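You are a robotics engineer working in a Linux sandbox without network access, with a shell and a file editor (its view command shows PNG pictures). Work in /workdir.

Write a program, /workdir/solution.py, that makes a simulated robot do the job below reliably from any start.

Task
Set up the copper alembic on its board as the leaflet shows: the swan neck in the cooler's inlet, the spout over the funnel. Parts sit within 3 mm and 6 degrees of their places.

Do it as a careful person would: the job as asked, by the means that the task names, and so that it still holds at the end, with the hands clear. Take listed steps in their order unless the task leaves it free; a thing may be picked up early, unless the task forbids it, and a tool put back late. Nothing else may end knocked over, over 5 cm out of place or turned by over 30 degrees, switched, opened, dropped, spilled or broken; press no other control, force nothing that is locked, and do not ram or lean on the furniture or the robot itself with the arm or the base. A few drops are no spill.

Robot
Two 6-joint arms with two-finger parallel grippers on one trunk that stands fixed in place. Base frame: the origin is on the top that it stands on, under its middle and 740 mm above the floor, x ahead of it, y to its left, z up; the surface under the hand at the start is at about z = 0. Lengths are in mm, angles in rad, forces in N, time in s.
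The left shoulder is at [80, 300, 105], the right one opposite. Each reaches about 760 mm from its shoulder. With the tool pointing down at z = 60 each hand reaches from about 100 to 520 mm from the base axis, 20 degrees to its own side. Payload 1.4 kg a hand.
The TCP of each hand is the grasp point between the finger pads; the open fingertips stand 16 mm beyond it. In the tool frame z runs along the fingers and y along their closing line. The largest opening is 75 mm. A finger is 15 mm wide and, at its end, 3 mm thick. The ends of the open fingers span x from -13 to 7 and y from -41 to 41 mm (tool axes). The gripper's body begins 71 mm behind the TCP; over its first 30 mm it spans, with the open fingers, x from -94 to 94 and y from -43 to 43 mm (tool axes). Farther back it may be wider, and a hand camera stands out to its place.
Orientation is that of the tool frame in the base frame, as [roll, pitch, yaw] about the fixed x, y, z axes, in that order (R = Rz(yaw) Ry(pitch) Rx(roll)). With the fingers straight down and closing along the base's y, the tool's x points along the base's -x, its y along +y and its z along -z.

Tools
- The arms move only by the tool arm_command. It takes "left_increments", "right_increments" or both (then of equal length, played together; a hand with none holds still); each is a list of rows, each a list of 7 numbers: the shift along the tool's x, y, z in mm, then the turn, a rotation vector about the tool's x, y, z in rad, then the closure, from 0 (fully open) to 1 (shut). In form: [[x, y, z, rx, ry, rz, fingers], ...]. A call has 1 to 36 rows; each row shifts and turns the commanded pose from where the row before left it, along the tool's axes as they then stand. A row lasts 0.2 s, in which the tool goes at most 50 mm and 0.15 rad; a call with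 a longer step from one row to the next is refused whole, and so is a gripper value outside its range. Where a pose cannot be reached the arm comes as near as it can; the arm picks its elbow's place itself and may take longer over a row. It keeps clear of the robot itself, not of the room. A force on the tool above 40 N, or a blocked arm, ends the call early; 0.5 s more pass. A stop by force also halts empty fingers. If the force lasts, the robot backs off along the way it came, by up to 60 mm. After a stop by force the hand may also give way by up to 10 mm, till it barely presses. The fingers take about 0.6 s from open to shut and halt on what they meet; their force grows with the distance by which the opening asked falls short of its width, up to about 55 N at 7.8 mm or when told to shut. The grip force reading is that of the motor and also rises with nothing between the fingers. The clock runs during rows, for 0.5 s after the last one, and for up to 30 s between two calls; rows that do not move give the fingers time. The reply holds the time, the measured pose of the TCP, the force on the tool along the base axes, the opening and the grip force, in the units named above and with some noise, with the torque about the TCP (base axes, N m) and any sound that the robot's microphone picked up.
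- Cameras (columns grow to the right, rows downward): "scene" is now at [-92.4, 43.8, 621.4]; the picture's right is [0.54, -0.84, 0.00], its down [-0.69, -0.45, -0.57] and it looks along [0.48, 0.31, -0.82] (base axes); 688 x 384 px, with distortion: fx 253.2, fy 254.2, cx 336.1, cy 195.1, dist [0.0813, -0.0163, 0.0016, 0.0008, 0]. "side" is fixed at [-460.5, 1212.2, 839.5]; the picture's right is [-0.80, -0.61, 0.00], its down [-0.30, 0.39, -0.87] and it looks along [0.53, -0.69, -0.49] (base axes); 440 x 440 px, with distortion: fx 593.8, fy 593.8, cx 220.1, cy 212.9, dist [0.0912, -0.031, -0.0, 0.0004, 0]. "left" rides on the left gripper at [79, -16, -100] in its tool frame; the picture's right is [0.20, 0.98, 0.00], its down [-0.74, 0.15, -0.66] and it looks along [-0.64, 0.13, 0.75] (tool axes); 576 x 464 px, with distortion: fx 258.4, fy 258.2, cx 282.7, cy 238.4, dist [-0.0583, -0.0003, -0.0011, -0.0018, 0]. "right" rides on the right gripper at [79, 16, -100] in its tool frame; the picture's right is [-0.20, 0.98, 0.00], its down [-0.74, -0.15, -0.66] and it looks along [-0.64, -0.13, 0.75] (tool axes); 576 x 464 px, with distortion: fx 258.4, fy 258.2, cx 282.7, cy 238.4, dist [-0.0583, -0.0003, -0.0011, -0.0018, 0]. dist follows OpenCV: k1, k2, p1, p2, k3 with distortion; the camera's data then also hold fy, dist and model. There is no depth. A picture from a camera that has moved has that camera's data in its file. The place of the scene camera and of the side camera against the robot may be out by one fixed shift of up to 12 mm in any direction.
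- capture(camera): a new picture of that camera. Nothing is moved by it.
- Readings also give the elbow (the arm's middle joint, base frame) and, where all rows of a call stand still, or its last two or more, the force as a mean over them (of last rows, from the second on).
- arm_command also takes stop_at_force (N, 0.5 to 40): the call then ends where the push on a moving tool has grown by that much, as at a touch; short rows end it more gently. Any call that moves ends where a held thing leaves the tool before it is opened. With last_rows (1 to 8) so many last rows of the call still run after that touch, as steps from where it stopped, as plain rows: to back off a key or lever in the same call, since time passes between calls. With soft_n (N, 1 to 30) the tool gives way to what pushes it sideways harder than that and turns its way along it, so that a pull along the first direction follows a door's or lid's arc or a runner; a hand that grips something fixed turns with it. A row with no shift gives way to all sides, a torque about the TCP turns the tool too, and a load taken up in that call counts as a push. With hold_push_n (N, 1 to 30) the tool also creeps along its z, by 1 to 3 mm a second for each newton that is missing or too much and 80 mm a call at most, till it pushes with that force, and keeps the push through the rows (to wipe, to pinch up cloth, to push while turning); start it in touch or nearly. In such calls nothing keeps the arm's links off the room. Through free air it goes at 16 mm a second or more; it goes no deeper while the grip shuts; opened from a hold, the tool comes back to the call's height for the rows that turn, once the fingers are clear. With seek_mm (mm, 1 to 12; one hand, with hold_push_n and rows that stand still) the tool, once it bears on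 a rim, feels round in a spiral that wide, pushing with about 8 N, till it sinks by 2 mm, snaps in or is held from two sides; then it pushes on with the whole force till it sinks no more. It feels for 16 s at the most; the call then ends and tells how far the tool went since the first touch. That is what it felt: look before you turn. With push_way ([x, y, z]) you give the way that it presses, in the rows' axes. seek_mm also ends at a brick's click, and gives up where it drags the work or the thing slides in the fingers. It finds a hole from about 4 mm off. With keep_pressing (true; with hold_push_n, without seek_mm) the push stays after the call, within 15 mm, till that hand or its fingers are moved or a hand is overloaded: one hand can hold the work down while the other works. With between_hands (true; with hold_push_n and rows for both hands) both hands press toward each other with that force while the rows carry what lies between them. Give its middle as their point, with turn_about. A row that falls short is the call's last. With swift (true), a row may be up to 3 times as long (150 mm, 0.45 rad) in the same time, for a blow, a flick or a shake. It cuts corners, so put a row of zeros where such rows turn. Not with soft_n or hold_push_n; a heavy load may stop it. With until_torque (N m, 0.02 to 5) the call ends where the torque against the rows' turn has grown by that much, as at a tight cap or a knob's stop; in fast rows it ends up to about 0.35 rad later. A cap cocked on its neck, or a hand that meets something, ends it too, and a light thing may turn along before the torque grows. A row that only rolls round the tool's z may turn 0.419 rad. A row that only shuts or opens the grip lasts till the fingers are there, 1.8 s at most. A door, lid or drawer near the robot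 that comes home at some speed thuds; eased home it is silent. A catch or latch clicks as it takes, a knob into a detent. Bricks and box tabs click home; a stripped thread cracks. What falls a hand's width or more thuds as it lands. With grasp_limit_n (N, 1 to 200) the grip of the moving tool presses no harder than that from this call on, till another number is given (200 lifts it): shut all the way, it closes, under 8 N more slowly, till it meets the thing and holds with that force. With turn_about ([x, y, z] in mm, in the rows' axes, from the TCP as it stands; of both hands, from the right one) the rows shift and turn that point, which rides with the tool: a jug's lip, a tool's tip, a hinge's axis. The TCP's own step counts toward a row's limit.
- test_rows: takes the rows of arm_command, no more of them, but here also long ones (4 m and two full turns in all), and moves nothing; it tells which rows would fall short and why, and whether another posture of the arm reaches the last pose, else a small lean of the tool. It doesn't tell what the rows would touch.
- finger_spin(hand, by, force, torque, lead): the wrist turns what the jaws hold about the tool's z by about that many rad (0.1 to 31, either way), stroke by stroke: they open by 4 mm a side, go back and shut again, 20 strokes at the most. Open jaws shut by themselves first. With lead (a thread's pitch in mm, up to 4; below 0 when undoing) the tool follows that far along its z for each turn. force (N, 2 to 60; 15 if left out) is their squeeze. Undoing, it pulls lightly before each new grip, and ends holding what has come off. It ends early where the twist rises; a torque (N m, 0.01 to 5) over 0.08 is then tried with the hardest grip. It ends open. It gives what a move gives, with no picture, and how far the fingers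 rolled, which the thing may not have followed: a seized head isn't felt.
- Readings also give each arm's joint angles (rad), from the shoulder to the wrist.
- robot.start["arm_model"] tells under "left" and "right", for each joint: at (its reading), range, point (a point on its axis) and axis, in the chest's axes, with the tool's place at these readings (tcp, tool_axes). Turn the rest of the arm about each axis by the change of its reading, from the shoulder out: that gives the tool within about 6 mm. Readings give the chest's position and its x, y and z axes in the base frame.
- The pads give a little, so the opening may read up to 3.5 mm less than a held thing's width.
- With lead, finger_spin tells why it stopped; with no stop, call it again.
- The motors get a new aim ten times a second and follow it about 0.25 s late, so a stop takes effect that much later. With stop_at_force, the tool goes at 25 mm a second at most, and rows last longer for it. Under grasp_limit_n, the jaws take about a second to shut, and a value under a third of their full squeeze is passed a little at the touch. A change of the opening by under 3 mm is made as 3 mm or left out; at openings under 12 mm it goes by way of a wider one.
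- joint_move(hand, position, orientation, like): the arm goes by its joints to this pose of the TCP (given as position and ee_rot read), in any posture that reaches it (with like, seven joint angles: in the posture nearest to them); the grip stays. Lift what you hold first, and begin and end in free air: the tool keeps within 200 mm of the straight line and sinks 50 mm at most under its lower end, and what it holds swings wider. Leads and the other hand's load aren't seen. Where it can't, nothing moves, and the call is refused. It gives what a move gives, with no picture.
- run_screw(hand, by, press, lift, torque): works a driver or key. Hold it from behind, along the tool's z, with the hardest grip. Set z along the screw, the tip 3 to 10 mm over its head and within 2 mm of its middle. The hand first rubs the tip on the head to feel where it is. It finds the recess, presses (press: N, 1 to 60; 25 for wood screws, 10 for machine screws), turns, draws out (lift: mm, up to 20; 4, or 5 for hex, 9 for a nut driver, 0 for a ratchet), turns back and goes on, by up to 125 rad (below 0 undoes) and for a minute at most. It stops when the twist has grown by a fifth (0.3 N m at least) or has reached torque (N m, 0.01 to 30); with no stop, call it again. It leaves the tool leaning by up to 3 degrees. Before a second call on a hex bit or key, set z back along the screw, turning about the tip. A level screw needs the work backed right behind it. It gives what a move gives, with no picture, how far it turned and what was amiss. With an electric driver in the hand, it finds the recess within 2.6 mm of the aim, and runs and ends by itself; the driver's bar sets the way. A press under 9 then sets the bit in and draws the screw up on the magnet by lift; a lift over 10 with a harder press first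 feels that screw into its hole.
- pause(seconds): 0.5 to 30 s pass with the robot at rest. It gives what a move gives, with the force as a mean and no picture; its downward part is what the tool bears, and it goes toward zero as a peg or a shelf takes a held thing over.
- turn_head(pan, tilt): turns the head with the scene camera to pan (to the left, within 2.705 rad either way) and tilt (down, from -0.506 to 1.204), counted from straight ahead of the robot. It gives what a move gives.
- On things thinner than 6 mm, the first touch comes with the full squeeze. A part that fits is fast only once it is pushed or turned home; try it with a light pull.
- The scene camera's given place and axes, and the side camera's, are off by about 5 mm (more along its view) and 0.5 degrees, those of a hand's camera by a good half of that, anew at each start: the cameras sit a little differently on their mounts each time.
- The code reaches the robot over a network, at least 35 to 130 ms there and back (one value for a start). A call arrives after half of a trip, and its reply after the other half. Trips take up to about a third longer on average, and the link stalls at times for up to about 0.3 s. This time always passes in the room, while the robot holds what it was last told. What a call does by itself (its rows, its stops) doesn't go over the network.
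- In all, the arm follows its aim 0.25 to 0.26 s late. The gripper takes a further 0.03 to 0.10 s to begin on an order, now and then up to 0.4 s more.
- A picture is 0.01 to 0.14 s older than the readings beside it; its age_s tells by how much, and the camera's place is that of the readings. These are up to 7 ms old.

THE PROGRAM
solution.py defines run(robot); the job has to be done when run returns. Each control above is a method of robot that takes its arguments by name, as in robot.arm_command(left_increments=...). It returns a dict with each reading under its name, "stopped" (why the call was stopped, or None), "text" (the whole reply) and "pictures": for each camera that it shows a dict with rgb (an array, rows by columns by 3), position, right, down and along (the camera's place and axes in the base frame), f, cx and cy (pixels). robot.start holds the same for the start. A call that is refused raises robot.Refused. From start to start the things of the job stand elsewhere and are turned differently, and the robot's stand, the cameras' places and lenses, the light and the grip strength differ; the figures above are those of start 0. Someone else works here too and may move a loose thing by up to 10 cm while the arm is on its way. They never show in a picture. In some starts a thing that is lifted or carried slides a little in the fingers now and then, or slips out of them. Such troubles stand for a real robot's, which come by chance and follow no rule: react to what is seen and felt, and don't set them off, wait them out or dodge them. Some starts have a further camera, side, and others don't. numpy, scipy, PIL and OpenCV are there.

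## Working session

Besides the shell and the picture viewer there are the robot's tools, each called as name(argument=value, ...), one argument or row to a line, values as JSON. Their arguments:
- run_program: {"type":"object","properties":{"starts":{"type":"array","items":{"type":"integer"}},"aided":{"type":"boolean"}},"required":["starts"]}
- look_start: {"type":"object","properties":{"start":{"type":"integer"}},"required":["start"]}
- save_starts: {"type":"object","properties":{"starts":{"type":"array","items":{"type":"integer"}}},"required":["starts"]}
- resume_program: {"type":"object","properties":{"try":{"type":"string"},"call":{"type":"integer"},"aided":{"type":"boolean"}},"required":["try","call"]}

Start 0 reads:
clock: 0.0
left_position: [395.4, 297.0, 116.5]
left_ee_rot: [-3.138, -0.021, 3.141]
left_wrist_force: [-0.7, -0.7, -0.4]
left_wrist_torque: [0.0, -0.01, -0.02]
left_width: 75.0
left_grip_force: 0.1
left_joint angles: [0.007, 0.44, 0.0, 1.323, 1.4, 1.567, 0.007]
left_elbow: [192.1, 299.2, 344.3]
right_position: [396.6, -296.8, 121.8]
right_ee_rot: [3.136, -0.026, -3.142]
right_wrist_force: [-0.8, -0.1, -0.3]
right_wrist_torque: [0.0, 0.04, 0.02]
right_width: 75.0
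right_grip_force: 0.0
right_joint angles: [0.007, 0.452, 0.0, 1.286, 1.429, 1.566, 0.007]
right_elbow: [195.1, -299.0, 341.9]
chest position: [-0.0, -0.1, 105.0]
chest axes: [[1.0, 0.0, 0.0], [0.0, 1.0, 0.0], [0.0, 0.0, 1.0]]
head pan, tilt: [0.576, 0.965]
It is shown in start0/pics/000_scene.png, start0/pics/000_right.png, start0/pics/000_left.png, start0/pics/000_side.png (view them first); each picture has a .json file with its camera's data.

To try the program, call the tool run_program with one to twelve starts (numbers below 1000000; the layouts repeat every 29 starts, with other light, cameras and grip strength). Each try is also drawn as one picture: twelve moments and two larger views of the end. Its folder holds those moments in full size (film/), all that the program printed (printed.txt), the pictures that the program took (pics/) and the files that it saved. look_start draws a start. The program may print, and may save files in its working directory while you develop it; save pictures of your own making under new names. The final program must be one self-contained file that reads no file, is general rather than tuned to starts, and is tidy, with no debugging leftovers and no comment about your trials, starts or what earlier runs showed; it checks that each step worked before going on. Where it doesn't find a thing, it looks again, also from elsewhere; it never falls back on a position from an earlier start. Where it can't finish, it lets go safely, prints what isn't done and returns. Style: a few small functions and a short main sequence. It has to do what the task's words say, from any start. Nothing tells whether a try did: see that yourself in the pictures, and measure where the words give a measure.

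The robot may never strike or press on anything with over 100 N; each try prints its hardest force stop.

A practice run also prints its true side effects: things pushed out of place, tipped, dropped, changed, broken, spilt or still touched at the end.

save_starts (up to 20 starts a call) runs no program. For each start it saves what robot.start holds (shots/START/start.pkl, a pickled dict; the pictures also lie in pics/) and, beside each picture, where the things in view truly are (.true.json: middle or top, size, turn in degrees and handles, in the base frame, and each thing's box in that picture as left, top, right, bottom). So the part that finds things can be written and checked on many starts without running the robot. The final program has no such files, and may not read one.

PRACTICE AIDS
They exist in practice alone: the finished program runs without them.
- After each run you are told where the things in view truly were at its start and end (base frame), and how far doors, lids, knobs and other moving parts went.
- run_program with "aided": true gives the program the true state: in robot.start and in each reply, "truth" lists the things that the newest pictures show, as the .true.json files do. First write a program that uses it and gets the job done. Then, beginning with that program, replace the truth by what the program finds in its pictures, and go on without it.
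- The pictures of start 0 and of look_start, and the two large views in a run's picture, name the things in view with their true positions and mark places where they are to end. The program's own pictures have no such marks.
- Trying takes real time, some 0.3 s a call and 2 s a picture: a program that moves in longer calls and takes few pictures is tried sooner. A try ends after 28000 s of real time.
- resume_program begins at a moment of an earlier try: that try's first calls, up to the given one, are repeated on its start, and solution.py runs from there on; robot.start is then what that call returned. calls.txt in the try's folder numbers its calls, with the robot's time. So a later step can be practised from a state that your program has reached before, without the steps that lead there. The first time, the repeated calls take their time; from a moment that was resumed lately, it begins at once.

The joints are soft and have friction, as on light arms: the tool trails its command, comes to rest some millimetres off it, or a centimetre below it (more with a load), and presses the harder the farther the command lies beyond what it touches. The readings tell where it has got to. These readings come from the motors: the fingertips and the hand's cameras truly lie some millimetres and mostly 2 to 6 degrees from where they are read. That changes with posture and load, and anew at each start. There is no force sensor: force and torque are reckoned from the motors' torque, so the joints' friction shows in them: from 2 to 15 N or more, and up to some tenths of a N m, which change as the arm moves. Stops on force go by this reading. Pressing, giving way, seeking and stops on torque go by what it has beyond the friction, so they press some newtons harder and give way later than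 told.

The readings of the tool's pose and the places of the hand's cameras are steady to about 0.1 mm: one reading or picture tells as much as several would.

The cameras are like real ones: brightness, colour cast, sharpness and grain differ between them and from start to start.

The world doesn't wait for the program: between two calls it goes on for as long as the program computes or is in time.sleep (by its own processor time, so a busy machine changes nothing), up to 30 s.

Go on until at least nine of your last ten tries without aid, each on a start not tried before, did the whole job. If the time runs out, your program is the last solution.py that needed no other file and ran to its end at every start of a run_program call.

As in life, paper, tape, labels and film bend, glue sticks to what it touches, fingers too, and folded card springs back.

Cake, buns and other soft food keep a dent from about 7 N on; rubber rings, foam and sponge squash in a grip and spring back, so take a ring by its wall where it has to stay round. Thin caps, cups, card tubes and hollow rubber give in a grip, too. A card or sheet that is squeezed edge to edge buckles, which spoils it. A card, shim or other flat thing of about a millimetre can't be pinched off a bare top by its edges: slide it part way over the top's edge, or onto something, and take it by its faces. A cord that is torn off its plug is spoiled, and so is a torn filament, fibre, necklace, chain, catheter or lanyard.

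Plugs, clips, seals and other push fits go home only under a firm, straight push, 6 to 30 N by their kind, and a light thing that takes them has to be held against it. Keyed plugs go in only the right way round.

```bash
cd /workdir; ls -laR . | head -60; for f in start0/pics/*.json; do echo $f; cat $f; echo; done; nproc; free -g; python3 -V; pip list 2>/dev/null
```

```text
.:
total 16
drwxr-xr-x  4 agent agent 4096 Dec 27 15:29 .
drwxr-xr-x 22 root  root  4096 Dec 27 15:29 ..
drwxr-xr-x  2 agent agent 4096 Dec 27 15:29 pics
drwxr-xr-x  3 agent agent 4096 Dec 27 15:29 start0

./pics:
total 8
drwxr-xr-x 2 agent agent 4096 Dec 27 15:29 .
drwxr-xr-x 4 agent agent 4096 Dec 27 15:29 ..

./start0:
total 12
drwxr-xr-x 3 agent agent 4096 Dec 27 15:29 .
drwxr-xr-x 4 agent agent 4096 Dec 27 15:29 ..
drwxr-xr-x 2 agent agent 4096 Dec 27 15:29 pics

./start0/pics:
total 1504
drwxr-xr-x 2 agent agent   4096 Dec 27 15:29 .
drwxr-xr-x 3 agent agent   4096 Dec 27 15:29 ..
-rw-r--r-- 1 agent agent    276 Jan  1  1970 000_left.json
-rw-r--r-- 1 agent agent 380177 Jan  1  1970 000_left.png
-rw-r--r-- 1 agent agent    277 Jan  1  1970 000_right.json
-rw-r--r-- 1 agent agent 369763 Jan  1  1970 000_right.png
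-rw-r--r-- 1 agent agent    270 Jan  1  1970 000_scene.json
-rw-r--r-- 1 agent agent 406567 Jan  1  1970 000_scene.png
-rw-r--r-- 1 agent agent    270 Jan  1  1970 000_side.json
-rw-r--r-- 1 agent agent 351970 Jan  1  1970 000_side.png
start0/pics/000_left.json
{"position": [318.0, 281.3, 217.6], "right": [-0.2029, 0.9793, 0.0022], "down": [0.7519, 0.1543, 0.6409], "along": [0.6272, 0.1317, -0.7676], "f": 258.4, "cx": 282.7, "cy": 238.4, "fy": 258.2, "dist": [-0.0583, -0.0003, -0.0011, -0.0018, 0], "model": "radial", "age_s": 0.033}
start0/pics/000_right.json
{"position": [320.6, -280.3, 224.7], "right": [0.2038, 0.979, -0.0004], "down": [0.7557, -0.157, 0.6359], "along": [0.6225, -0.1299, -0.7718], "f": 258.4, "cx": 282.7, "cy": 238.4, "fy": 258.2, "dist": [-0.0583, -0.0003, -0.0011, -0.0018, 0], "model": "radial", "age_s": 0.039}
start0/pics/000_scene.json
{"position": [-92.4, 43.8, 621.4], "right": [0.5442, -0.839, 0.0], "down": [-0.6898, -0.4474, -0.5692], "along": [0.4775, 0.3097, -0.8222], "f": 253.2, "cx": 336.1, "cy": 195.1, "fy": 254.2, "dist": [0.0813, -0.0163, 0.0016, 0.0008, 0], "model": "radial", "age_s": 0.03}
start0/pics/000_side.json
{"position": [-460.5, 1212.2, 839.5], "right": [-0.7953, -0.6062, 0.0], "down": [-0.297, 0.3897, -0.8717], "along": [0.5284, -0.6933, -0.49], "f": 593.8, "cx": 220.1, "cy": 212.9, "fy": 593.8, "dist": [0.0912, -0.031, -0.0, 0.0004, 0], "model": "radial", "age_s": 0.096}
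2
               total        used        free      shared  buff/cache   available
Mem:               3           0           3           0           0           3
Swap:              0           0           0
Python 3.13.15
```

View /workdir/start0/pics/000_scene.png

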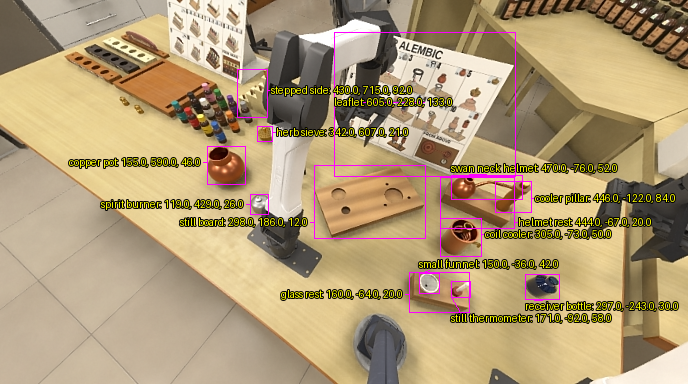

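View /workdir/start0/pics/000_right.png

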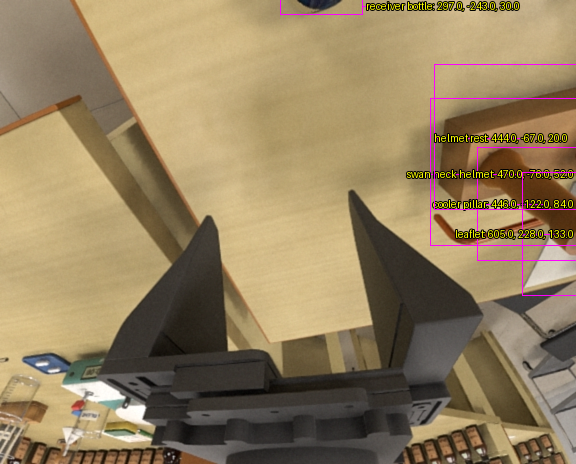

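View /workdir/start0/pics/000_left.png

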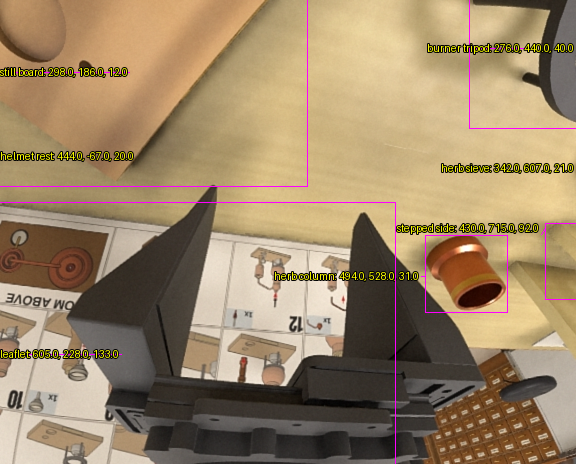

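View /workdir/start0/pics/000_side.png

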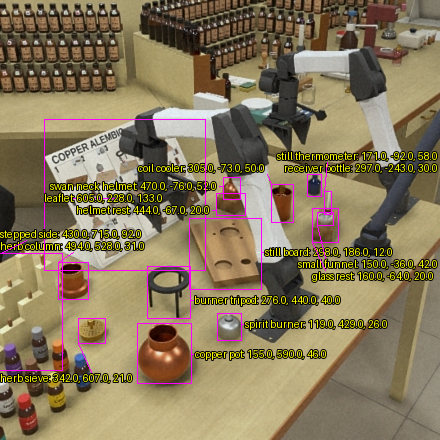

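save_starts(
  starts=[0,1,2,3,4,5,6,7,8,9,10,11,12,13,14],
)

```text
shots/0: start.pkl, pics/000_scene.true.json, pics/000_right.true.json, pics/000_left.true.json, pics/000_side.true.json
shots/1: start.pkl, pics/000_scene.true.json, pics/000_right.true.json, pics/000_left.true.json, pics/000_side.true.json
shots/2: start.pkl, pics/000_scene.true.json, pics/000_right.true.json, pics/000_left.true.json, pics/000_side.true.json
shots/3: start.pkl, pics/000_scene.true.json, pics/000_right.true.json, pics/000_left.true.json, pics/000_side.true.json
shots/4: start.pkl, pics/000_scene.true.json, pics/000_right.true.json, pics/000_left.true.json, pics/000_side.true.json
shots/5: start.pkl, pics/000_scene.true.json, pics/000_right.true.json, pics/000_left.true.json, pics/000_side.true.json
shots/6: start.pkl, pics/000_scene.true.json, pics/000_right.true.json, pics/000_left.true.json, pics/000_side.true.json
shots/7: start.pkl, pics/000_scene.true.json, pics/000_right.true.json, pics/000_left.true.json, pics/000_side.true.json
shots/8: start.pkl, pics/000_scene.true.json, pics/000_right.true.json, pics/000_left.true.json, pics/000_side.true.json
shots/9: start.pkl, pics/000_scene.true.json, pics/000_right.true.json, pics/000_left.true.json, pics/000_side.true.json
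shots/10: start.pkl, pics/000_scene.true.json, pics/000_right.true.json, pics/000_left.true.json, pics/000_side.true.json
shots/11: start.pkl, pics/000_scene.true.json, pics/000_right.true.json, pics/000_left.true.json, pics/000_side.true.json
shots/12: start.pkl, pics/000_scene.true.json, pics/000_right.true.json, pics/000_left.true.json, pics/000_side.true.json
shots/13: start.pkl, pics/000_scene.true.json, pics/000_right.true.json, pics/000_left.true.json, pics/000_side.true.json
shots/14: start.pkl, pics/000_scene.true.json, pics/000_right.true.json, pics/000_left.true.json, pics/000_side.true.json
```

look_start(
  start=1,
)

```text
clock: 0.0
left_position: [394.1, 297.2, 117.2]
left_ee_rot: [-3.14, -0.024, -3.142]
left_wrist_force: [0.2, 0.5, -0.5]
left_wrist_torque: [-0.01, 0.0, 0.02]
left_width: 75.0
left_grip_force: 0.0
left_joint angles: [0.007, 0.44, 0.0, 1.323, 1.405, 1.569, 0.007]
left_elbow: [192.0, 299.1, 343.9]
right_position: [396.3, -296.6, 121.9]
right_ee_rot: [3.138, -0.028, -3.142]
right_wrist_force: [-0.2, -0.1, -0.4]
right_wrist_torque: [-0.02, 0.03, -0.01]
right_width: 75.0
right_grip_force: 0.0
right_joint angles: [0.007, 0.452, 0.0, 1.286, 1.431, 1.567, 0.007]
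right_elbow: [195.0, -299.2, 342.2]
chest position: [-0.2, 0.1, 105.2]
chest axes: [[1.0, 0.0, 0.0], [0.0, 1.0, 0.0], [0.0, 0.0, 1.0]]
head pan, tilt: [0.241, 1.002]
pictures: runs/002_start1/pics/000_scene.png, runs/002_start1/pics/000_right.png, runs/002_start1/pics/000_left.png, runs/002_start1/pics/000_side.png
```

```bash
cd /workdir; ls -R shots/0; cat shots/0/pics/000_scene.true.json; echo; python3 -c "
import pickle
d=pickle.load(open('shots/0/start.pkl','rb'))
for k,v in d.items():
    if k=='pictures':
        for c,p in v.items(): print(c,{a:(b if a!='rgb' else b.shape) for a,b in p.items()})
    else: print(k,repr(v))
import numpy,scipy,cv2,PIL
print(numpy.__version__,scipy.__version__,cv2.__version__,PIL.__version__)
"; python3 -c "import matplotlib" ; python3 -c "import torch"; python3 -c "import numba"; which gcc cc g++ clang
```

```text
shots/0:
pics
start.pkl

shots/0/pics:
000_left.json
000_left.png
000_left.true.json
000_right.json
000_right.png
000_right.true.json
000_scene.json
000_scene.png
000_scene.true.json
000_side.json
000_side.png
000_side.true.json
{"time_s": 0.0, "things": [{"name": "still board", "centre": [298.0, 186.0, 12.0], "size": [270.0, 150.0, 23.0], "yaw": 143.0, "tilt": 0, "foot_top_z": [0.0, 23.0], "box": [314, 165, 425, 238]}, {"name": "spirit burner", "centre": [119.0, 429.0, 26.0], "size": [50.0, 50.0, 52.0], "yaw": -21.0, "tilt": 0, "foot_top_z": [0.0, 52.0], "box": [250, 194, 268, 214]}, {"name": "burner tripod", "centre": [276.0, 440.0, 40.0], "size": [94.0, 94.0, 80.0], "yaw": 126.0, "tilt": 0, "foot_top_z": [0.0, 80.0]}, {"name": "copper pot", "centre": [155.0, 590.0, 46.0], "size": [102.0, 102.0, 92.0], "yaw": 11.0, "tilt": 0, "foot_top_z": [0.0, 92.0], "box": [207, 146, 245, 184]}, {"name": "herb sieve", "centre": [342.0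, 607.0, 21.0], "size": [55.0, 55.0, 42.0], "yaw": 42.0, "tilt": 0, "foot_top_z": [0.0, 42.0], "box": [257, 126, 272, 141]}, {"name": "herb column", "centre": [494.0, 528.0, 31.0], "size": [65.0, 65.0, 62.0], "yaw": -95.0, "tilt": 0, "foot_top_z": [0.0, 62.0]}, {"name": "cooler pillar", "centre": [446.0, -122.0, 84.0], "size": [32.0, 32.0, 116.0], "yaw": -88.0, "tilt": 0, "foot_top_z": [26.0, 142.0], "box": [495, 181, 531, 212]}, {"name": "receiver bottle", "centre": [297.0, -243.0, 30.0], "size": [40.0, 40.0, 60.0], "yaw": 92.0, "tilt": 0, "foot_top_z": [0.0, 60.0], "box": [525, 274, 559, 299]}, {"name": "small funnel", "centre": [150.0, -36.0, 42.0], "size": [38.0, 36.0, 44.0], "yaw": -69.0, "tilt": 0, "foot_top_z": [20.0, 64.0], "box": [419, 273, 439, 293]}, {"name": "coil cooler", "centre": [305.0, -73.0, 50.0], "size": [58.0, 90.0, 100.0], "yaw": 23.0, "tilt": 0, "foot_top_z": [0.0, 100.0], "box": [440, 218, 481, 256]}, {"name": "swan neck helmet", "centre": [470.0, -76.0, 52.0], "size": [178.0, 58.0, 79.0], "yaw": -63.0, "tilt": 0, "foot_top_z": [13.0, 92.0], "box": [451, 175, 522, 199]}, {"name": "still thermometer", "centre": [171.0, -92.0, 58.0], "size": [18.0, 18.0, 100.0], "yaw": -69.0, "tilt": 0, "foot_top_z": [8.0, 108.0], "box": [451, 281, 470, 297]}, {"name": "leaflet", "centre": [605.0, 228.0, 133.0], "size": [420.0, 193.0, 265.0], "yaw": -88.0, "tilt": 0, "foot_top_z": [0.0, 265.0], "box": [334, 32, 515, 176]}, {"name": "helmet rest", "centre": [444.0, -67.0, 20.0], "size": [160.0, 66.0, 40.0], "yaw": -88.0, "tilt": 0, "foot_top_z": [0.0, 40.0], "box": [440, 177, 514, 228]}, {"name": "glass rest", "centre": [160.0, -64.0, 20.0], "size": [110.0, 50.0, 40.0], "yaw": -69.0, "tilt": 0, "foot_top_z": [0.0, 40.0], "box": [409, 272, 469, 312]}, {"name": "stepped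 side", "centre": [430.0, 715.0, 92.0], "size": [16.0, 186.0, 184.0], "yaw": 180.0, "tilt": 0, "foot_top_z": [0.0, 184.0], "box": [237, 69, 267, 117]}]}
stopped None
text 'clock: 0.0\nleft_position: [395.4, 297.0, 116.5]\nleft_ee_rot: [-3.138, -0.021, 3.141]\nleft_wrist_force: [-0.7, -0.7, -0.4]\nleft_wrist_torque: [0.0, -0.01, -0.02]\nleft_width: 75.0\nleft_grip_force: 0.1\nleft_joint angles: [0.007, 0.44, 0.0, 1.323, 1.4, 1.567, 0.007]\nleft_elbow: [192.1, 299.2, 344.3]\nright_position: [396.6, -296.8, 121.8]\nright_ee_rot: [3.136, -0.026, -3.142]\nright_wrist_force: [-0.8, -0.1, -0.3]\nright_wrist_torque: [0.0, 0.04, 0.02]\nright_width: 75.0\nright_grip_force: 0.0\nright_joint angles: [0.007, 0.452, 0.0, 1.286, 1.429, 1.566, 0.007]\nright_elbow: [195.1, -299.0, 341.9]\nchest position: [-0.0, -0.1, 105.0]\nchest axes: [[1.0, 0.0, 0.0], [0.0, 1.0, 0.0], [0.0, 0.0, 1.0]]\nhead pan, tilt: [0.576, 0.965]'
clock 0.0
left_position [395.4, 297.0, 116.5]
left_ee_rot [-3.138, -0.021, 3.141]
left_wrist_force [-0.7, -0.7, -0.4]
left_wrist_torque [0.0, -0.01, -0.02]
left_width 75.0
left_grip_force 0.1
left_joint angles [0.007, 0.44, 0.0, 1.323, 1.4, 1.567, 0.007]
left_elbow [192.1, 299.2, 344.3]
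right_position [396.6, -296.8, 121.8]
right_ee_rot [3.136, -0.026, -3.142]
right_wrist_force [-0.8, -0.1, -0.3]
right_wrist_torque [0.0, 0.04, 0.02]
right_width 75.0
right_grip_force 0.0
right_joint angles [0.007, 0.452, 0.0, 1.286, 1.429, 1.566, 0.007]
right_elbow [195.1, -299.0, 341.9]
chest position [-0.0, -0.1, 105.0]
chest axes [[1.0, 0.0, 0.0], [0.0, 1.0, 0.0], [0.0, 0.0, 1.0]]
head pan, tilt [0.576, 0.965]
scene {'position': array([-92.4,  43.8, 621.4]), 'right': array([ 0.5442, -0.839 ,  0.    ]), 'down': array([-0.6898, -0.4474, -0.5692]), 'along': array([ 0.4775,  0.3097, -0.8222]), 'f': 253.2, 'cx': 336.1, 'cy': 195.1, 'fy': 254.2, 'dist': array([ 0.0813, -0.0163,  0.0016,  0.0008,  0.    ]), 'model': 'radial', 'age_s': 0.03, 'rgb': (384, 688, 3)}
right {'position': array([ 320.6, -280.3,  224.7]), 'right': array([ 2.038e-01,  9.790e-01, -4.000e-04]), 'down': array([ 0.7557, -0.157 ,  0.6359]), 'along': array([ 0.6225, -0.1299, -0.7718]), 'f': 258.4, 'cx': 282.7, 'cy': 238.4, 'fy': 258.2, 'dist': array([-0.0583, -0.0003, -0.0011, -0.0018,  0.    ]), 'model': 'radial', 'age_s': 0.039, 'rgb': (464, 576, 3)}
left {'position': array([318. , 281.3, 217.6]), 'right': array([-0.2029,  0.9793,  0.0022]), 'down': array([0.7519, 0.1543, 0.6409]), 'along': array([ 0.6272,  0.1317, -0.7676]), 'f': 258.4, 'cx': 282.7, 'cy': 238.4, 'fy': 258.2, 'dist': array([-0.0583, -0.0003, -0.0011, -0.0018,  0.    ]), 'model': 'radial', 'age_s': 0.033, 'rgb': (464, 576, 3)}
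side {'position': array([-460.5, 1212.2,  839.5]), 'right': array([-0.7953, -0.6062,  0.    ]), 'down': array([-0.297 ,  0.3897, -0.8717]), 'along': array([ 0.5284, -0.6933, -0.49  ]), 'f': 593.8, 'cx': 220.1, 'cy': 212.9, 'fy': 593.8, 'dist': array([ 0.0912, -0.031 , -0.    ,  0.0004,  0.    ]), 'model': 'radial', 'age_s': 0.096, 'rgb': (440, 440, 3)}
arm_model {'left': {'at': [0.00646, 0.43965, 0.0, 1.32383, 1.39888, 1.56783, 0.00698], 'range': [[-2.58309, 3.01942], [-1.53589, 2.05949], [0.0, 0.0], [0.03491, 3.05433], [-1.53589, 1.53589], [0.03491, 3.10669], [-2.05949, 2.05949]], 'point': [[60.0, 300.0, -40.9], [80.0, 299.8, 0.0], [80.0, 299.8, 0.0], [192.4, 299.1, 238.9], [444.3, 297.5, 250.9], [482.3, 297.3, 176.1], [442.0, 297.5, 141.6]], 'axis': [[0.0, 0.0, -1.0], [0.0064, 1.0, 0.0], [0.0, 0.0, 0.0], [0.0064, 1.0, 0.0], [0.0064, 1.0, 0.0], [0.9998, -0.0064, -0.0208], [0.0208, 0.0028, 0.9998]], 'slides': [False, False, False, False, False, False, False], 'tcp': [395.3, 297.1, 11.6], 'tool_axes': [[-0.9998, -0.0007, 0.0208], [-0.0008, 1.0, -0.0028], [-0.0208, -0.0028, -0.9998]]}, 'right': {'at': [0.00628, 0.45256, 0.0, 1.28578, 1.42995, 1.56626, 0.00628], 'range': [[-2.58309, 3.01942], [-1.53589, 2.05949], [0.0, 0.0], [0.03491, 3.05433], [-1.53589, 1.53589], [0.03491, 3.10669], [-2.05949, 2.05949]], 'point': [[60.0, -300.0, -40.9], [80.0, -299.8, 0.0], [80.0, -299.8, 0.0], [195.4, -299.1, 237.5], [447.0, -297.5, 255.8], [484.5, -297.3, 180.7], [444.1, -297.4, 146.5]], 'axis': [[0.0, 0.0, 1.0], [-0.0064, 1.0, 0.0], [0.0, 0.0, 0.0], [-0.0064, 1.0, 0.0], [-0.0064, 1.0, 0.0], [-0.9996, -0.0064, 0.0266], [-0.0267, 0.0044, -0.9996]], 'slides': [False, False, False, False, False, False, False], 'tcp': [396.6, -296.8, 16.7], 'tool_axes': [[-0.9996, -0.0001, 0.0267], [0.0001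, 1.0, 0.0044], [-0.0267, 0.0044, -0.9996]]}}
2.3.5 1.16.1 4.12.0 12.3.0Traceback (most recent call last):
  File "<string>", line 1, in <module>
    import matplotlib
ModuleNotFoundError: No module named 'matplotlib'
Traceback (most recent call last):
  File "<string>", line 1, in <module>
    import torch
ModuleNotFoundError: No module named 'torch'
Traceback (most recent call last):
  File "<string>", line 1, in <module>
    import numba
ModuleNotFoundError: No module named 'numba'
which: no gcc in (/usr/local/sbin:/usr/local/bin:/usr/sbin:/usr/bin:/sbin:/bin)
which: no cc in (/usr/local/sbin:/usr/local/bin:/usr/sbin:/usr/bin:/sbin:/bin)
which: no g++ in (/usr/local/sbin:/usr/local/bin:/usr/sbin:/usr/bin:/sbin:/bin)
which: no clang in (/usr/local/sbin:/usr/local/bin:/usr/sbin:/usr/bin:/sbin:/bin)
```

View /workdir/runs/002_start1/pics/000_scene.png

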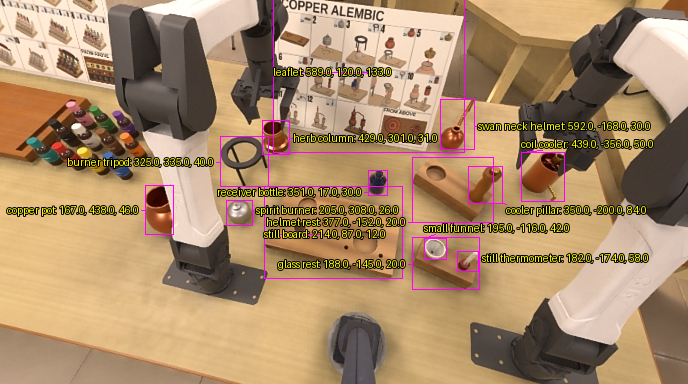

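save_starts(
  starts=[15,16,17,18,19,20,21,22,23,24,25,26,27,28],
)

```text
shots/15: start.pkl, pics/000_scene.true.json, pics/000_right.true.json, pics/000_left.true.json, pics/000_side.true.json
shots/16: start.pkl, pics/000_scene.true.json, pics/000_right.true.json, pics/000_left.true.json, pics/000_side.true.json
shots/17: start.pkl, pics/000_scene.true.json, pics/000_right.true.json, pics/000_left.true.json, pics/000_side.true.json
shots/18: start.pkl, pics/000_scene.true.json, pics/000_right.true.json, pics/000_left.true.json, pics/000_side.true.json
shots/19: start.pkl, pics/000_scene.true.json, pics/000_right.true.json, pics/000_left.true.json, pics/000_side.true.json
shots/20: start.pkl, pics/000_scene.true.json, pics/000_right.true.json, pics/000_left.true.json, pics/000_side.true.json
shots/21: start.pkl, pics/000_scene.true.json, pics/000_right.true.json, pics/000_left.true.json, pics/000_side.true.json
shots/22: start.pkl, pics/000_scene.true.json, pics/000_right.true.json, pics/000_left.true.json, pics/000_side.true.json
shots/23: start.pkl, pics/000_scene.true.json, pics/000_right.true.json, pics/000_left.true.json, pics/000_side.true.json
shots/24: start.pkl, pics/000_scene.true.json, pics/000_right.true.json, pics/000_left.true.json, pics/000_side.true.json
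shots/25: start.pkl, pics/000_scene.true.json, pics/000_right.true.json, pics/000_left.true.json, pics/000_side.true.json
shots/26: start.pkl, pics/000_scene.true.json, pics/000_right.true.json, pics/000_left.true.json, pics/000_side.true.json
shots/27: start.pkl, pics/000_scene.true.json, pics/000_right.true.json, pics/000_left.true.json, pics/000_side.true.json
shots/28: start.pkl, pics/000_scene.true.json, pics/000_right.true.json, pics/000_left.true.json, pics/000_side.true.json
```

```bash
cd /workdir; cat > /tmp/t.py <<'E'
import json,glob,pickle,collections
T=collections.defaultdict(dict)
for s in range(29):
    d=pickle.load(open(f'shots/{s}/start.pkl','rb'))
    print(s,list(d['pictures']),d['head pan, tilt'],d['pictures']['scene']['position'],d['pictures']['scene']['f'],d['pictures']['scene']['rgb'].shape,d['pictures']['left']['f'],d['pictures']['left']['rgb'].shape,d['left_position'],d['chest position'])
    for f in glob.glob(f'shots/{s}/pics/*.true.json'):
        for t in json.load(open(f))['things']:
            T[t['name']][s]=t
for n in T:
    print(n)
    for s,t in sorted(T[n].items()):
        print('  ',s,t['centre'],t['size'],t['yaw'],t['tilt'],t['foot_top_z'],[k for k in t if k not in('name','centre','size','yaw','tilt','foot_top_z','box')])
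E
python3 /tmp/t.py > /tmp/t.out; head -30 /tmp/t.out; grep -v '^ ' /tmp/t.out | tail -n +30; for n in "still board" "swan neck helmet" "coil cooler"; do grep -A29 "^$n" /tmp/t.out; done
```

```text
0 ['scene', 'right', 'left', 'side'] [0.576, 0.965] [-92.4  43.8 621.4] 253.2 (384, 688, 3) 258.4 (464, 576, 3) [395.4, 297.0, 116.5] [-0.0, -0.1, 105.0]
1 ['scene', 'right', 'left', 'side'] [0.241, 1.002] [-84.4  18.5 618.5] 305.1 (384, 688, 3) 258.4 (464, 576, 3) [394.1, 297.2, 117.2] [-0.2, 0.1, 105.2]
2 ['scene', 'right', 'left', 'side'] [0.424, 0.981] [-87.6  32.7 620.2] 233.8 (384, 688, 3) 258.4 (464, 576, 3) [189.5, 628.3, 110.9] [0.0, 0.0, 105.0]
3 ['scene', 'right', 'left', 'side'] [-0.29, 0.946] [-81.5 -23.4 623. ] 290.0 (384, 688, 3) 258.4 (464, 576, 3) [383.1, 221.9, 142.2] [0.0, -0.1, 104.9]
4 ['scene', 'right', 'left', 'side'] [-0.108, 0.883] [-74.2  -9.4 628.4] 224.1 (384, 688, 3) 258.4 (464, 576, 3) [386.8, 221.3, 126.1] [-0.0, 0.1, 104.9]
5 ['scene', 'right', 'left', 'side'] [0.175, 0.965] [-80.6  13.9 621.5] 294.6 (384, 688, 3) 258.4 (464, 576, 3) [398.4, 297.1, 116.1] [0.1, -0.1, 105.0]
6 ['scene', 'right', 'left', 'side'] [-0.363, 1.038] [-89.8 -26.6 615.7] 237.4 (384, 688, 3) 258.4 (464, 576, 3) [386.6, 221.2, 137.5] [0.1, 0.0, 104.9]
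7 ['scene', 'right', 'left', 'side'] [0.398, 1.052] [-91.8  28.7 614.7] 245.3 (384, 688, 3) 258.4 (464, 576, 3) [393.4, 296.9, 118.7] [-0.1, 0.0, 105.1]
8 ['scene', 'right', 'left', 'side'] [-0.353, 1.056] [-90.8 -25.3 614.4] 256.5 (384, 688, 3) 258.4 (464, 576, 3) [396.9, 296.3, 116.7] [0.2, 0.1, 104.8]
9 ['scene', 'right', 'left', 'side'] [0.267, 1.11] [-93.2  18.3 610.5] 276.1 (384, 688, 3) 258.4 (464, 576, 3) [397.2, 297.0, 124.0] [-0.1, -0.1, 105.0]
10 ['scene', 'right', 'left', 'side'] [-0.386, 1.002] [-87.9 -29.3 618.5] 301.5 (384, 688, 3) 258.4 (464, 576, 3) [387.3, 221.0, 128.0] [0.1, -0.0, 105.1]
11 ['scene', 'right', 'left', 'side'] [-0.356, 1.026] [-88.7 -26.6 616.6] 280.8 (384, 688, 3) 258.4 (464, 576, 3) [305.6, 297.0, 119.2] [-0.0, -0.1, 105.1]
12 ['scene', 'right', 'left', 'side'] [-0.614, 0.995] [-95.9 -45.2 619.1] 309.1 (384, 688, 3) 258.4 (464, 576, 3) [396.3, 296.7, 116.9] [0.0, -0.0, 105.1]
13 ['scene', 'right', 'left', 'side'] [0.248, 0.974] [-82.4  19.7 620.9] 241.9 (384, 688, 3) 258.4 (464, 576, 3) [397.7, 296.6, 108.2] [0.1, -0.1, 104.8]
14 ['scene', 'right', 'left', 'side'] [0.14, 0.864] [-73.4  12.1 630. ] 222.3 (384, 688, 3) 258.4 (464, 576, 3) [397.0, 296.2, 113.7] [-0.0, -0.1, 105.1]
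15 ['scene', 'right', 'left', 'side'] [-0.688, 1.058] [-103.2  -46.7  614.3] 229.1 (384, 688, 3) 258.4 (464, 576, 3) [387.6, 220.9, 123.7] [0.2, -0.0, 104.9]
16 ['scene', 'right', 'left', 'side'] [-0.422, 1.009] [-89.4 -31.7 618.1] 233.2 (384, 688, 3) 258.4 (464, 576, 3) [396.7, 296.6, 127.6] [-0.0, -0.0, 105.1]
17 ['scene', 'right', 'left', 'side'] [0.099, 0.995] [-82.    7.9 619.1] 235.6 (384, 688, 3) 258.4 (464, 576, 3) [395.5, 296.3, 111.4] [0.1, -0.0, 104.9]
18 ['scene', 'right', 'left', 'side'] [0.485, 1.121] [-99.5  32.  609.8] 247.2 (384, 688, 3) 258.4 (464, 576, 3) [396.4, 296.2, 117.1] [-0.1, -0.0, 105.0]
19 ['scene', 'right', 'left', 'side'] [-0.106, 0.935] [-77.8  -8.8 623.9] 275.3 (384, 688, 3) 258.4 (464, 576, 3) [383.9, 221.6, 141.9] [0.0, -0.0, 105.0]
20 ['scene', 'right', 'left', 'side'] [0.141, 1.166] [-96.1   9.1 606.8] 263.0 (384, 688, 3) 258.4 (464, 576, 3) [397.4, 296.5, 121.4] [0.0, 0.0, 105.0]
21 ['scene', 'right', 'left', 'side'] [-0.379, 1.052] [-91.3 -27.3 614.6] 315.4 (384, 688, 3) 258.4 (464, 576, 3) [397.5, 296.1, 116.7] [-0.0, -0.0, 104.9]
22 ['scene', 'right', 'left', 'side'] [0.243, 1.038] [-87.   18.1 615.8] 262.2 (384, 688, 3) 258.4 (464, 576, 3) [398.8, 296.8, 116.4] [-0.0, 0.2, 105.1]
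23 ['scene', 'right', 'left', 'side'] [0.511, 0.986] [-91.1  38.8 619.8] 233.4 (384, 688, 3) 258.4 (464, 576, 3) [396.2, 296.7, 111.4] [0.1, -0.0, 105.1]
24 ['scene', 'right', 'left', 'side'] [-0.496, 0.962] [-88.8 -38.5 621.7] 301.3 (384, 688, 3) 258.4 (464, 576, 3) [398.0, 296.8, 117.6] [0.0, 0.0, 104.9]
25 ['scene', 'right', 'left', 'side'] [-0.761, 0.984] [-102.6  -54.6  619.9] 264.0 (384, 688, 3) 258.4 (464, 576, 3) [397.4, 296.6, 117.1] [-0.0, 0.0, 104.9]
26 ['scene', 'right', 'left', 'side'] [0.244, 1.162] [-97.1  15.6 607. ] 229.0 (384, 688, 3) 258.4 (464, 576, 3) [397.0, 296.9, 107.5] [0.0, -0.0, 104.9]
27 ['scene', 'right', 'left', 'side'] [0.559, 1.082] [-99.3  38.  612.5] 242.0 (384, 688, 3) 258.4 (464, 576, 3) [397.0, 296.3, 125.4] [-0.2, -0.1, 105.0]
28 ['scene', 'right', 'left', 'side'] [0.358, 1.051] [-90.5  26.  614.9] 308.7 (384, 688, 3) 258.4 (464, 576, 3) [394.7, 296.6, 117.7] [0.0, -0.0, 105.0]
still board
still board
spirit burner
burner tripod
copper pot
herb sieve
herb column
cooler pillar
receiver bottle
small funnel
coil cooler
swan neck helmet
still thermometer
leaflet
helmet rest
glass rest
stepped side
essence phial
still board
   0 [298.0, 186.0, 12.0] [270.0, 150.0, 23.0] 143.0 0 [0.0, 23.0] []
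   1 [214.0, 87.0, 12.0] [270.0, 150.0, 23.0] 89.0 0 [0.0, 23.0] []
   2 [239.0, 234.0, 12.0] [270.0, 150.0, 23.0] -102.0 0 [0.0, 23.0] []
   3 [309.0, -115.0, 12.0] [270.0, 150.0, 23.0] -92.0 0 [0.0, 23.0] []
   4 [391.0, -235.0, 12.0] [270.0, 150.0, 23.0] 90.0 0 [0.0, 23.0] []
   5 [329.0, 95.0, 12.0] [270.0, 150.0, 23.0] -90.0 0 [0.0, 23.0] []
   6 [345.0, -196.0, 12.0] [270.0, 150.0, 23.0] -120.0 0 [0.0, 23.0] []
   7 [345.0, 93.0, 12.0] [270.0, 150.0, 23.0] 92.0 0 [0.0, 23.0] []
   8 [263.0, -337.0, 12.0] [270.0, 150.0, 23.0] 0.0 0 [0.0, 23.0] []
   9 [354.0, 194.0, 12.0] [270.0, 150.0, 23.0] 86.0 0 [0.0, 23.0] []
   10 [350.0, -229.0, 12.0] [270.0, 150.0, 23.0] -98.0 0 [0.0, 23.0] []
   11 [265.0, -223.0, 12.0] [270.0, 150.0, 23.0] -172.0 0 [0.0, 23.0] []
   12 [346.0, -327.0, 12.0] [270.0, 150.0, 23.0] -95.0 0 [0.0, 23.0] []
   13 [259.0, 207.0, 12.0] [270.0, 150.0, 23.0] 97.0 0 [0.0, 23.0] []
   14 [391.0, 61.0, 12.0] [270.0, 150.0, 23.0] 92.0 0 [0.0, 23.0] []
   15 [293.0, -206.0, 12.0] [270.0, 150.0, 23.0] -5.0 0 [0.0, 23.0] []
   16 [341.0, -289.0, 12.0] [270.0, 150.0, 23.0] -97.0 0 [0.0, 23.0] []
   17 [381.0, 44.0, 12.0] [270.0, 150.0, 23.0] -87.0 0 [0.0, 23.0] []
   18 [307.0, 222.0, 12.0] [270.0, 150.0, 23.0] -100.0 0 [0.0, 23.0] []
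   19 [373.0, -78.0, 12.0] [270.0, 150.0, 23.0] 93.0 0 [0.0, 23.0] []
   20 [302.0, 200.0, 12.0] [270.0, 150.0, 23.0] -105.0 0 [0.0, 23.0] []
   21 [317.0, -300.0, 12.0] [270.0, 150.0, 23.0] 10.0 0 [0.0, 23.0] []
   22 [339.0, 93.0, 12.0] [270.0, 150.0, 23.0] -92.0 0 [0.0, 23.0] []
   23 [333.0, 196.0, 12.0] [270.0, 150.0, 23.0] -94.0 0 [0.0, 23.0] []
   24 [279.0, -319.0, 12.0] [270.0, 150.0, 23.0] 9.0 0 [0.0, 23.0] []
   25 [356.0, -393.0, 12.0] [270.0, 150.0, 23.0] -83.0 0 [0.0, 23.0] []
   26 [339.0, -20.0, 12.0] [270.0, 150.0, 23.0] -93.0 0 [0.0, 23.0] []
   27 [292.0, 189.0, 12.0] [270.0, 150.0, 23.0] -40.0 0 [0.0, 23.0] []
   28 [322.0, 115.0, 12.0] [270.0, 150.0, 23.0] -99.0 0 [0.0, 23.0] []
swan neck helmet
   0 [470.0, -76.0, 52.0] [178.0, 58.0, 79.0] -63.0 0 [13.0, 92.0] []
   1 [592.0, -168.0, 30.0] [178.0, 58.0, 79.0] -18.0 6 [-18.0, 79.0] []
   2 [464.0, -85.0, 52.0] [178.0, 58.0, 79.0] -66.0 0 [13.0, 92.0] []
   3 [533.0, -490.0, 30.0] [178.0, 58.0, 79.0] -80.0 6 [-18.0, 79.0] []
   4 [367.0, -660.0, 30.0] [178.0, 58.0, 79.0] -144.0 6 [-18.0, 79.0] []
   5 [227.0, -317.0, 30.0] [178.0, 58.0, 79.0] -114.0 6 [-18.0, 79.0] []
   6 [455.0, -505.0, 52.0] [178.0, 58.0, 79.0] -66.0 0 [13.0, 92.0] []
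   7 [443.0, -175.0, 52.0] [178.0, 58.0, 79.0] -66.0 0 [13.0, 92.0] []
   8 [486.0, -594.0, 52.0] [178.0, 58.0, 79.0] -58.0 0 [13.0, 92.0] []
   9 [399.0, -275.0, 30.0] [178.0, 58.0, 79.0] -92.0 6 [-18.0, 79.0] []
   10 [410.0, -533.0, 52.0] [178.0, 58.0, 79.0] -66.0 0 [13.0, 92.0] []
   11 [595.0, -484.0, 30.0] [178.0, 58.0, 79.0] -7.0 6 [-18.0, 79.0] []
   12 [419.0, -676.0, 52.0] [178.0, 58.0, 79.0] -70.0 0 [13.0, 92.0] []
   13 [467.0, -266.0, 30.0] [178.0, 58.0, 79.0] -77.0 6 [-18.0, 79.0] []
   14 [549.0, -206.0, 46.0] [178.0, 58.0, 79.0] -6.0 4 [-1.0, 93.0] []
   15 [492.0, -656.0, 30.0] [178.0, 58.0, 79.0] -38.0 6 [-18.0, 79.0] []
   16 [515.0, -602.0, 30.0] [178.0, 58.0, 79.0] 14.0 6 [-18.0, 79.0] []
   17 [530.0, -381.0, 30.0] [178.0, 58.0, 79.0] -81.0 6 [-18.0, 79.0] []
   18 [582.0, -59.0, 30.0] [178.0, 58.0, 79.0] 20.0 6 [-18.0, 79.0] []
   19 [440.0, -365.0, 52.0] [178.0, 58.0, 79.0] -69.0 0 [13.0, 92.0] []
   20 [368.0, -280.0, 30.0] [178.0, 58.0, 79.0] -57.0 6 [-18.0, 79.0] []
   21 [460.0, -603.0, 52.0] [178.0, 58.0, 79.0] -66.0 0 [13.0, 92.0] []
   22 [494.0, -298.0, 30.0] [178.0, 58.0, 79.0] -87.0 6 [-18.0, 79.0] []
   23 [496.0, -211.0, 30.0] [178.0, 58.0, 79.0] -14.0 6 [-18.0, 79.0] []
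   24 [407.0, -603.0, 30.0] [178.0, 58.0, 79.0] -180.0 6 [-18.0, 79.0] []
   25 [464.0, -659.0, 52.0] [178.0, 58.0, 79.0] -66.0 0 [13.0, 92.0] []
   26 [593.0, -299.0, 30.0] [178.0, 58.0, 79.0] -3.0 6 [-18.0, 79.0] []
   27 [540.0, -145.0, 30.0] [178.0, 58.0, 79.0] -75.0 6 [-18.0, 79.0] []
   28 [166.0, 112.0, 30.0] [178.0, 58.0, 79.0] 87.0 6 [-18.0, 79.0] []
coil cooler
   0 [305.0, -73.0, 50.0] [58.0, 90.0, 100.0] 23.0 0 [0.0, 100.0] []
   1 [439.0, -356.0, 50.0] [58.0, 90.0, 100.0] -63.0 0 [0.0, 100.0] []
   2 [289.0, -185.0, 50.0] [58.0, 90.0, 100.0] -147.0 0 [0.0, 100.0] []
   3 [268.0, -464.0, 50.0] [58.0, 90.0, 100.0] 175.0 0 [0.0, 100.0] []
   4 [225.0, -154.0, 50.0] [58.0, 90.0, 100.0] -148.0 0 [0.0, 100.0] []
   5 [147.0, 2.0, 50.0] [58.0, 90.0, 100.0] -177.0 0 [0.0, 100.0] []
   6 [206.0, -549.0, 50.0] [58.0, 90.0, 100.0] -86.0 0 [0.0, 100.0] []
   7 [270.0, -265.0, 50.0] [58.0, 90.0, 100.0] -110.0 0 [0.0, 100.0] []
   8 [321.0, -683.0, 50.0] [58.0, 90.0, 100.0] -162.0 0 [0.0, 100.0] []
   9 [265.0, -165.0, 50.0] [58.0, 90.0, 100.0] -142.0 0 [0.0, 100.0] []
   10 [129.0, -570.0, 50.0] [58.0, 90.0, 100.0] 12.0 0 [0.0, 100.0] []
   11 [353.0, -600.0, 50.0] [58.0, 90.0, 100.0] 29.0 0 [0.0, 100.0] []
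   12 [294.0, -717.0, 50.0] [58.0, 90.0, 100.0] -8.0 0 [0.0, 100.0] []
   13 [184.0, -154.0, 50.0] [58.0, 90.0, 100.0] -79.0 0 [0.0, 100.0] []
   14 [305.0, -266.0, 50.0] [58.0, 90.0, 100.0] -51.0 0 [0.0, 100.0] []
   15 [121.0, -615.0, 50.0] [58.0, 90.0, 100.0] -52.0 0 [0.0, 100.0] []
   16 [140.0, -712.0, 50.0] [58.0, 90.0, 100.0] 14.0 0 [0.0, 100.0] []
   17 [283.0, -316.0, 50.0] [58.0, 90.0, 100.0] 1.0 0 [0.0, 100.0] []
   18 [211.0, -240.0, 50.0] [58.0, 90.0, 100.0] 4.0 0 [0.0, 100.0] []
   19 [185.0, -90.0, 50.0] [58.0, 90.0, 100.0] 141.0 0 [0.0, 100.0] []
   20 [27.0, 115.0, 50.0] [58.0, 90.0, 100.0] -56.0 0 [0.0, 100.0] []
   21 [344.0, -549.0, 50.0] [58.0, 90.0, 100.0] 12.0 0 [0.0, 100.0] []
   22 [329.0, -318.0, 50.0] [58.0, 90.0, 100.0] -91.0 0 [0.0, 100.0] []
   23 [288.0, -216.0, 50.0] [58.0, 90.0, 100.0] -28.0 0 [0.0, 100.0] []
   24 [168.0, -675.0, 50.0] [58.0, 90.0, 100.0] 141.0 0 [0.0, 100.0] []
   25 [84.0, -627.0, 50.0] [58.0, 90.0, 100.0] -80.0 0 [0.0, 100.0] []
   26 [273.0, -364.0, 50.0] [58.0, 90.0, 100.0] 101.0 0 [0.0, 100.0] []
   27 [284.0, -168.0, 50.0] [58.0, 90.0, 100.0] -179.0 0 [0.0, 100.0] []
   28 [307.0, -139.0, 50.0] [58.0, 90.0, 100.0] -113.0 0 [0.0, 100.0] []
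```

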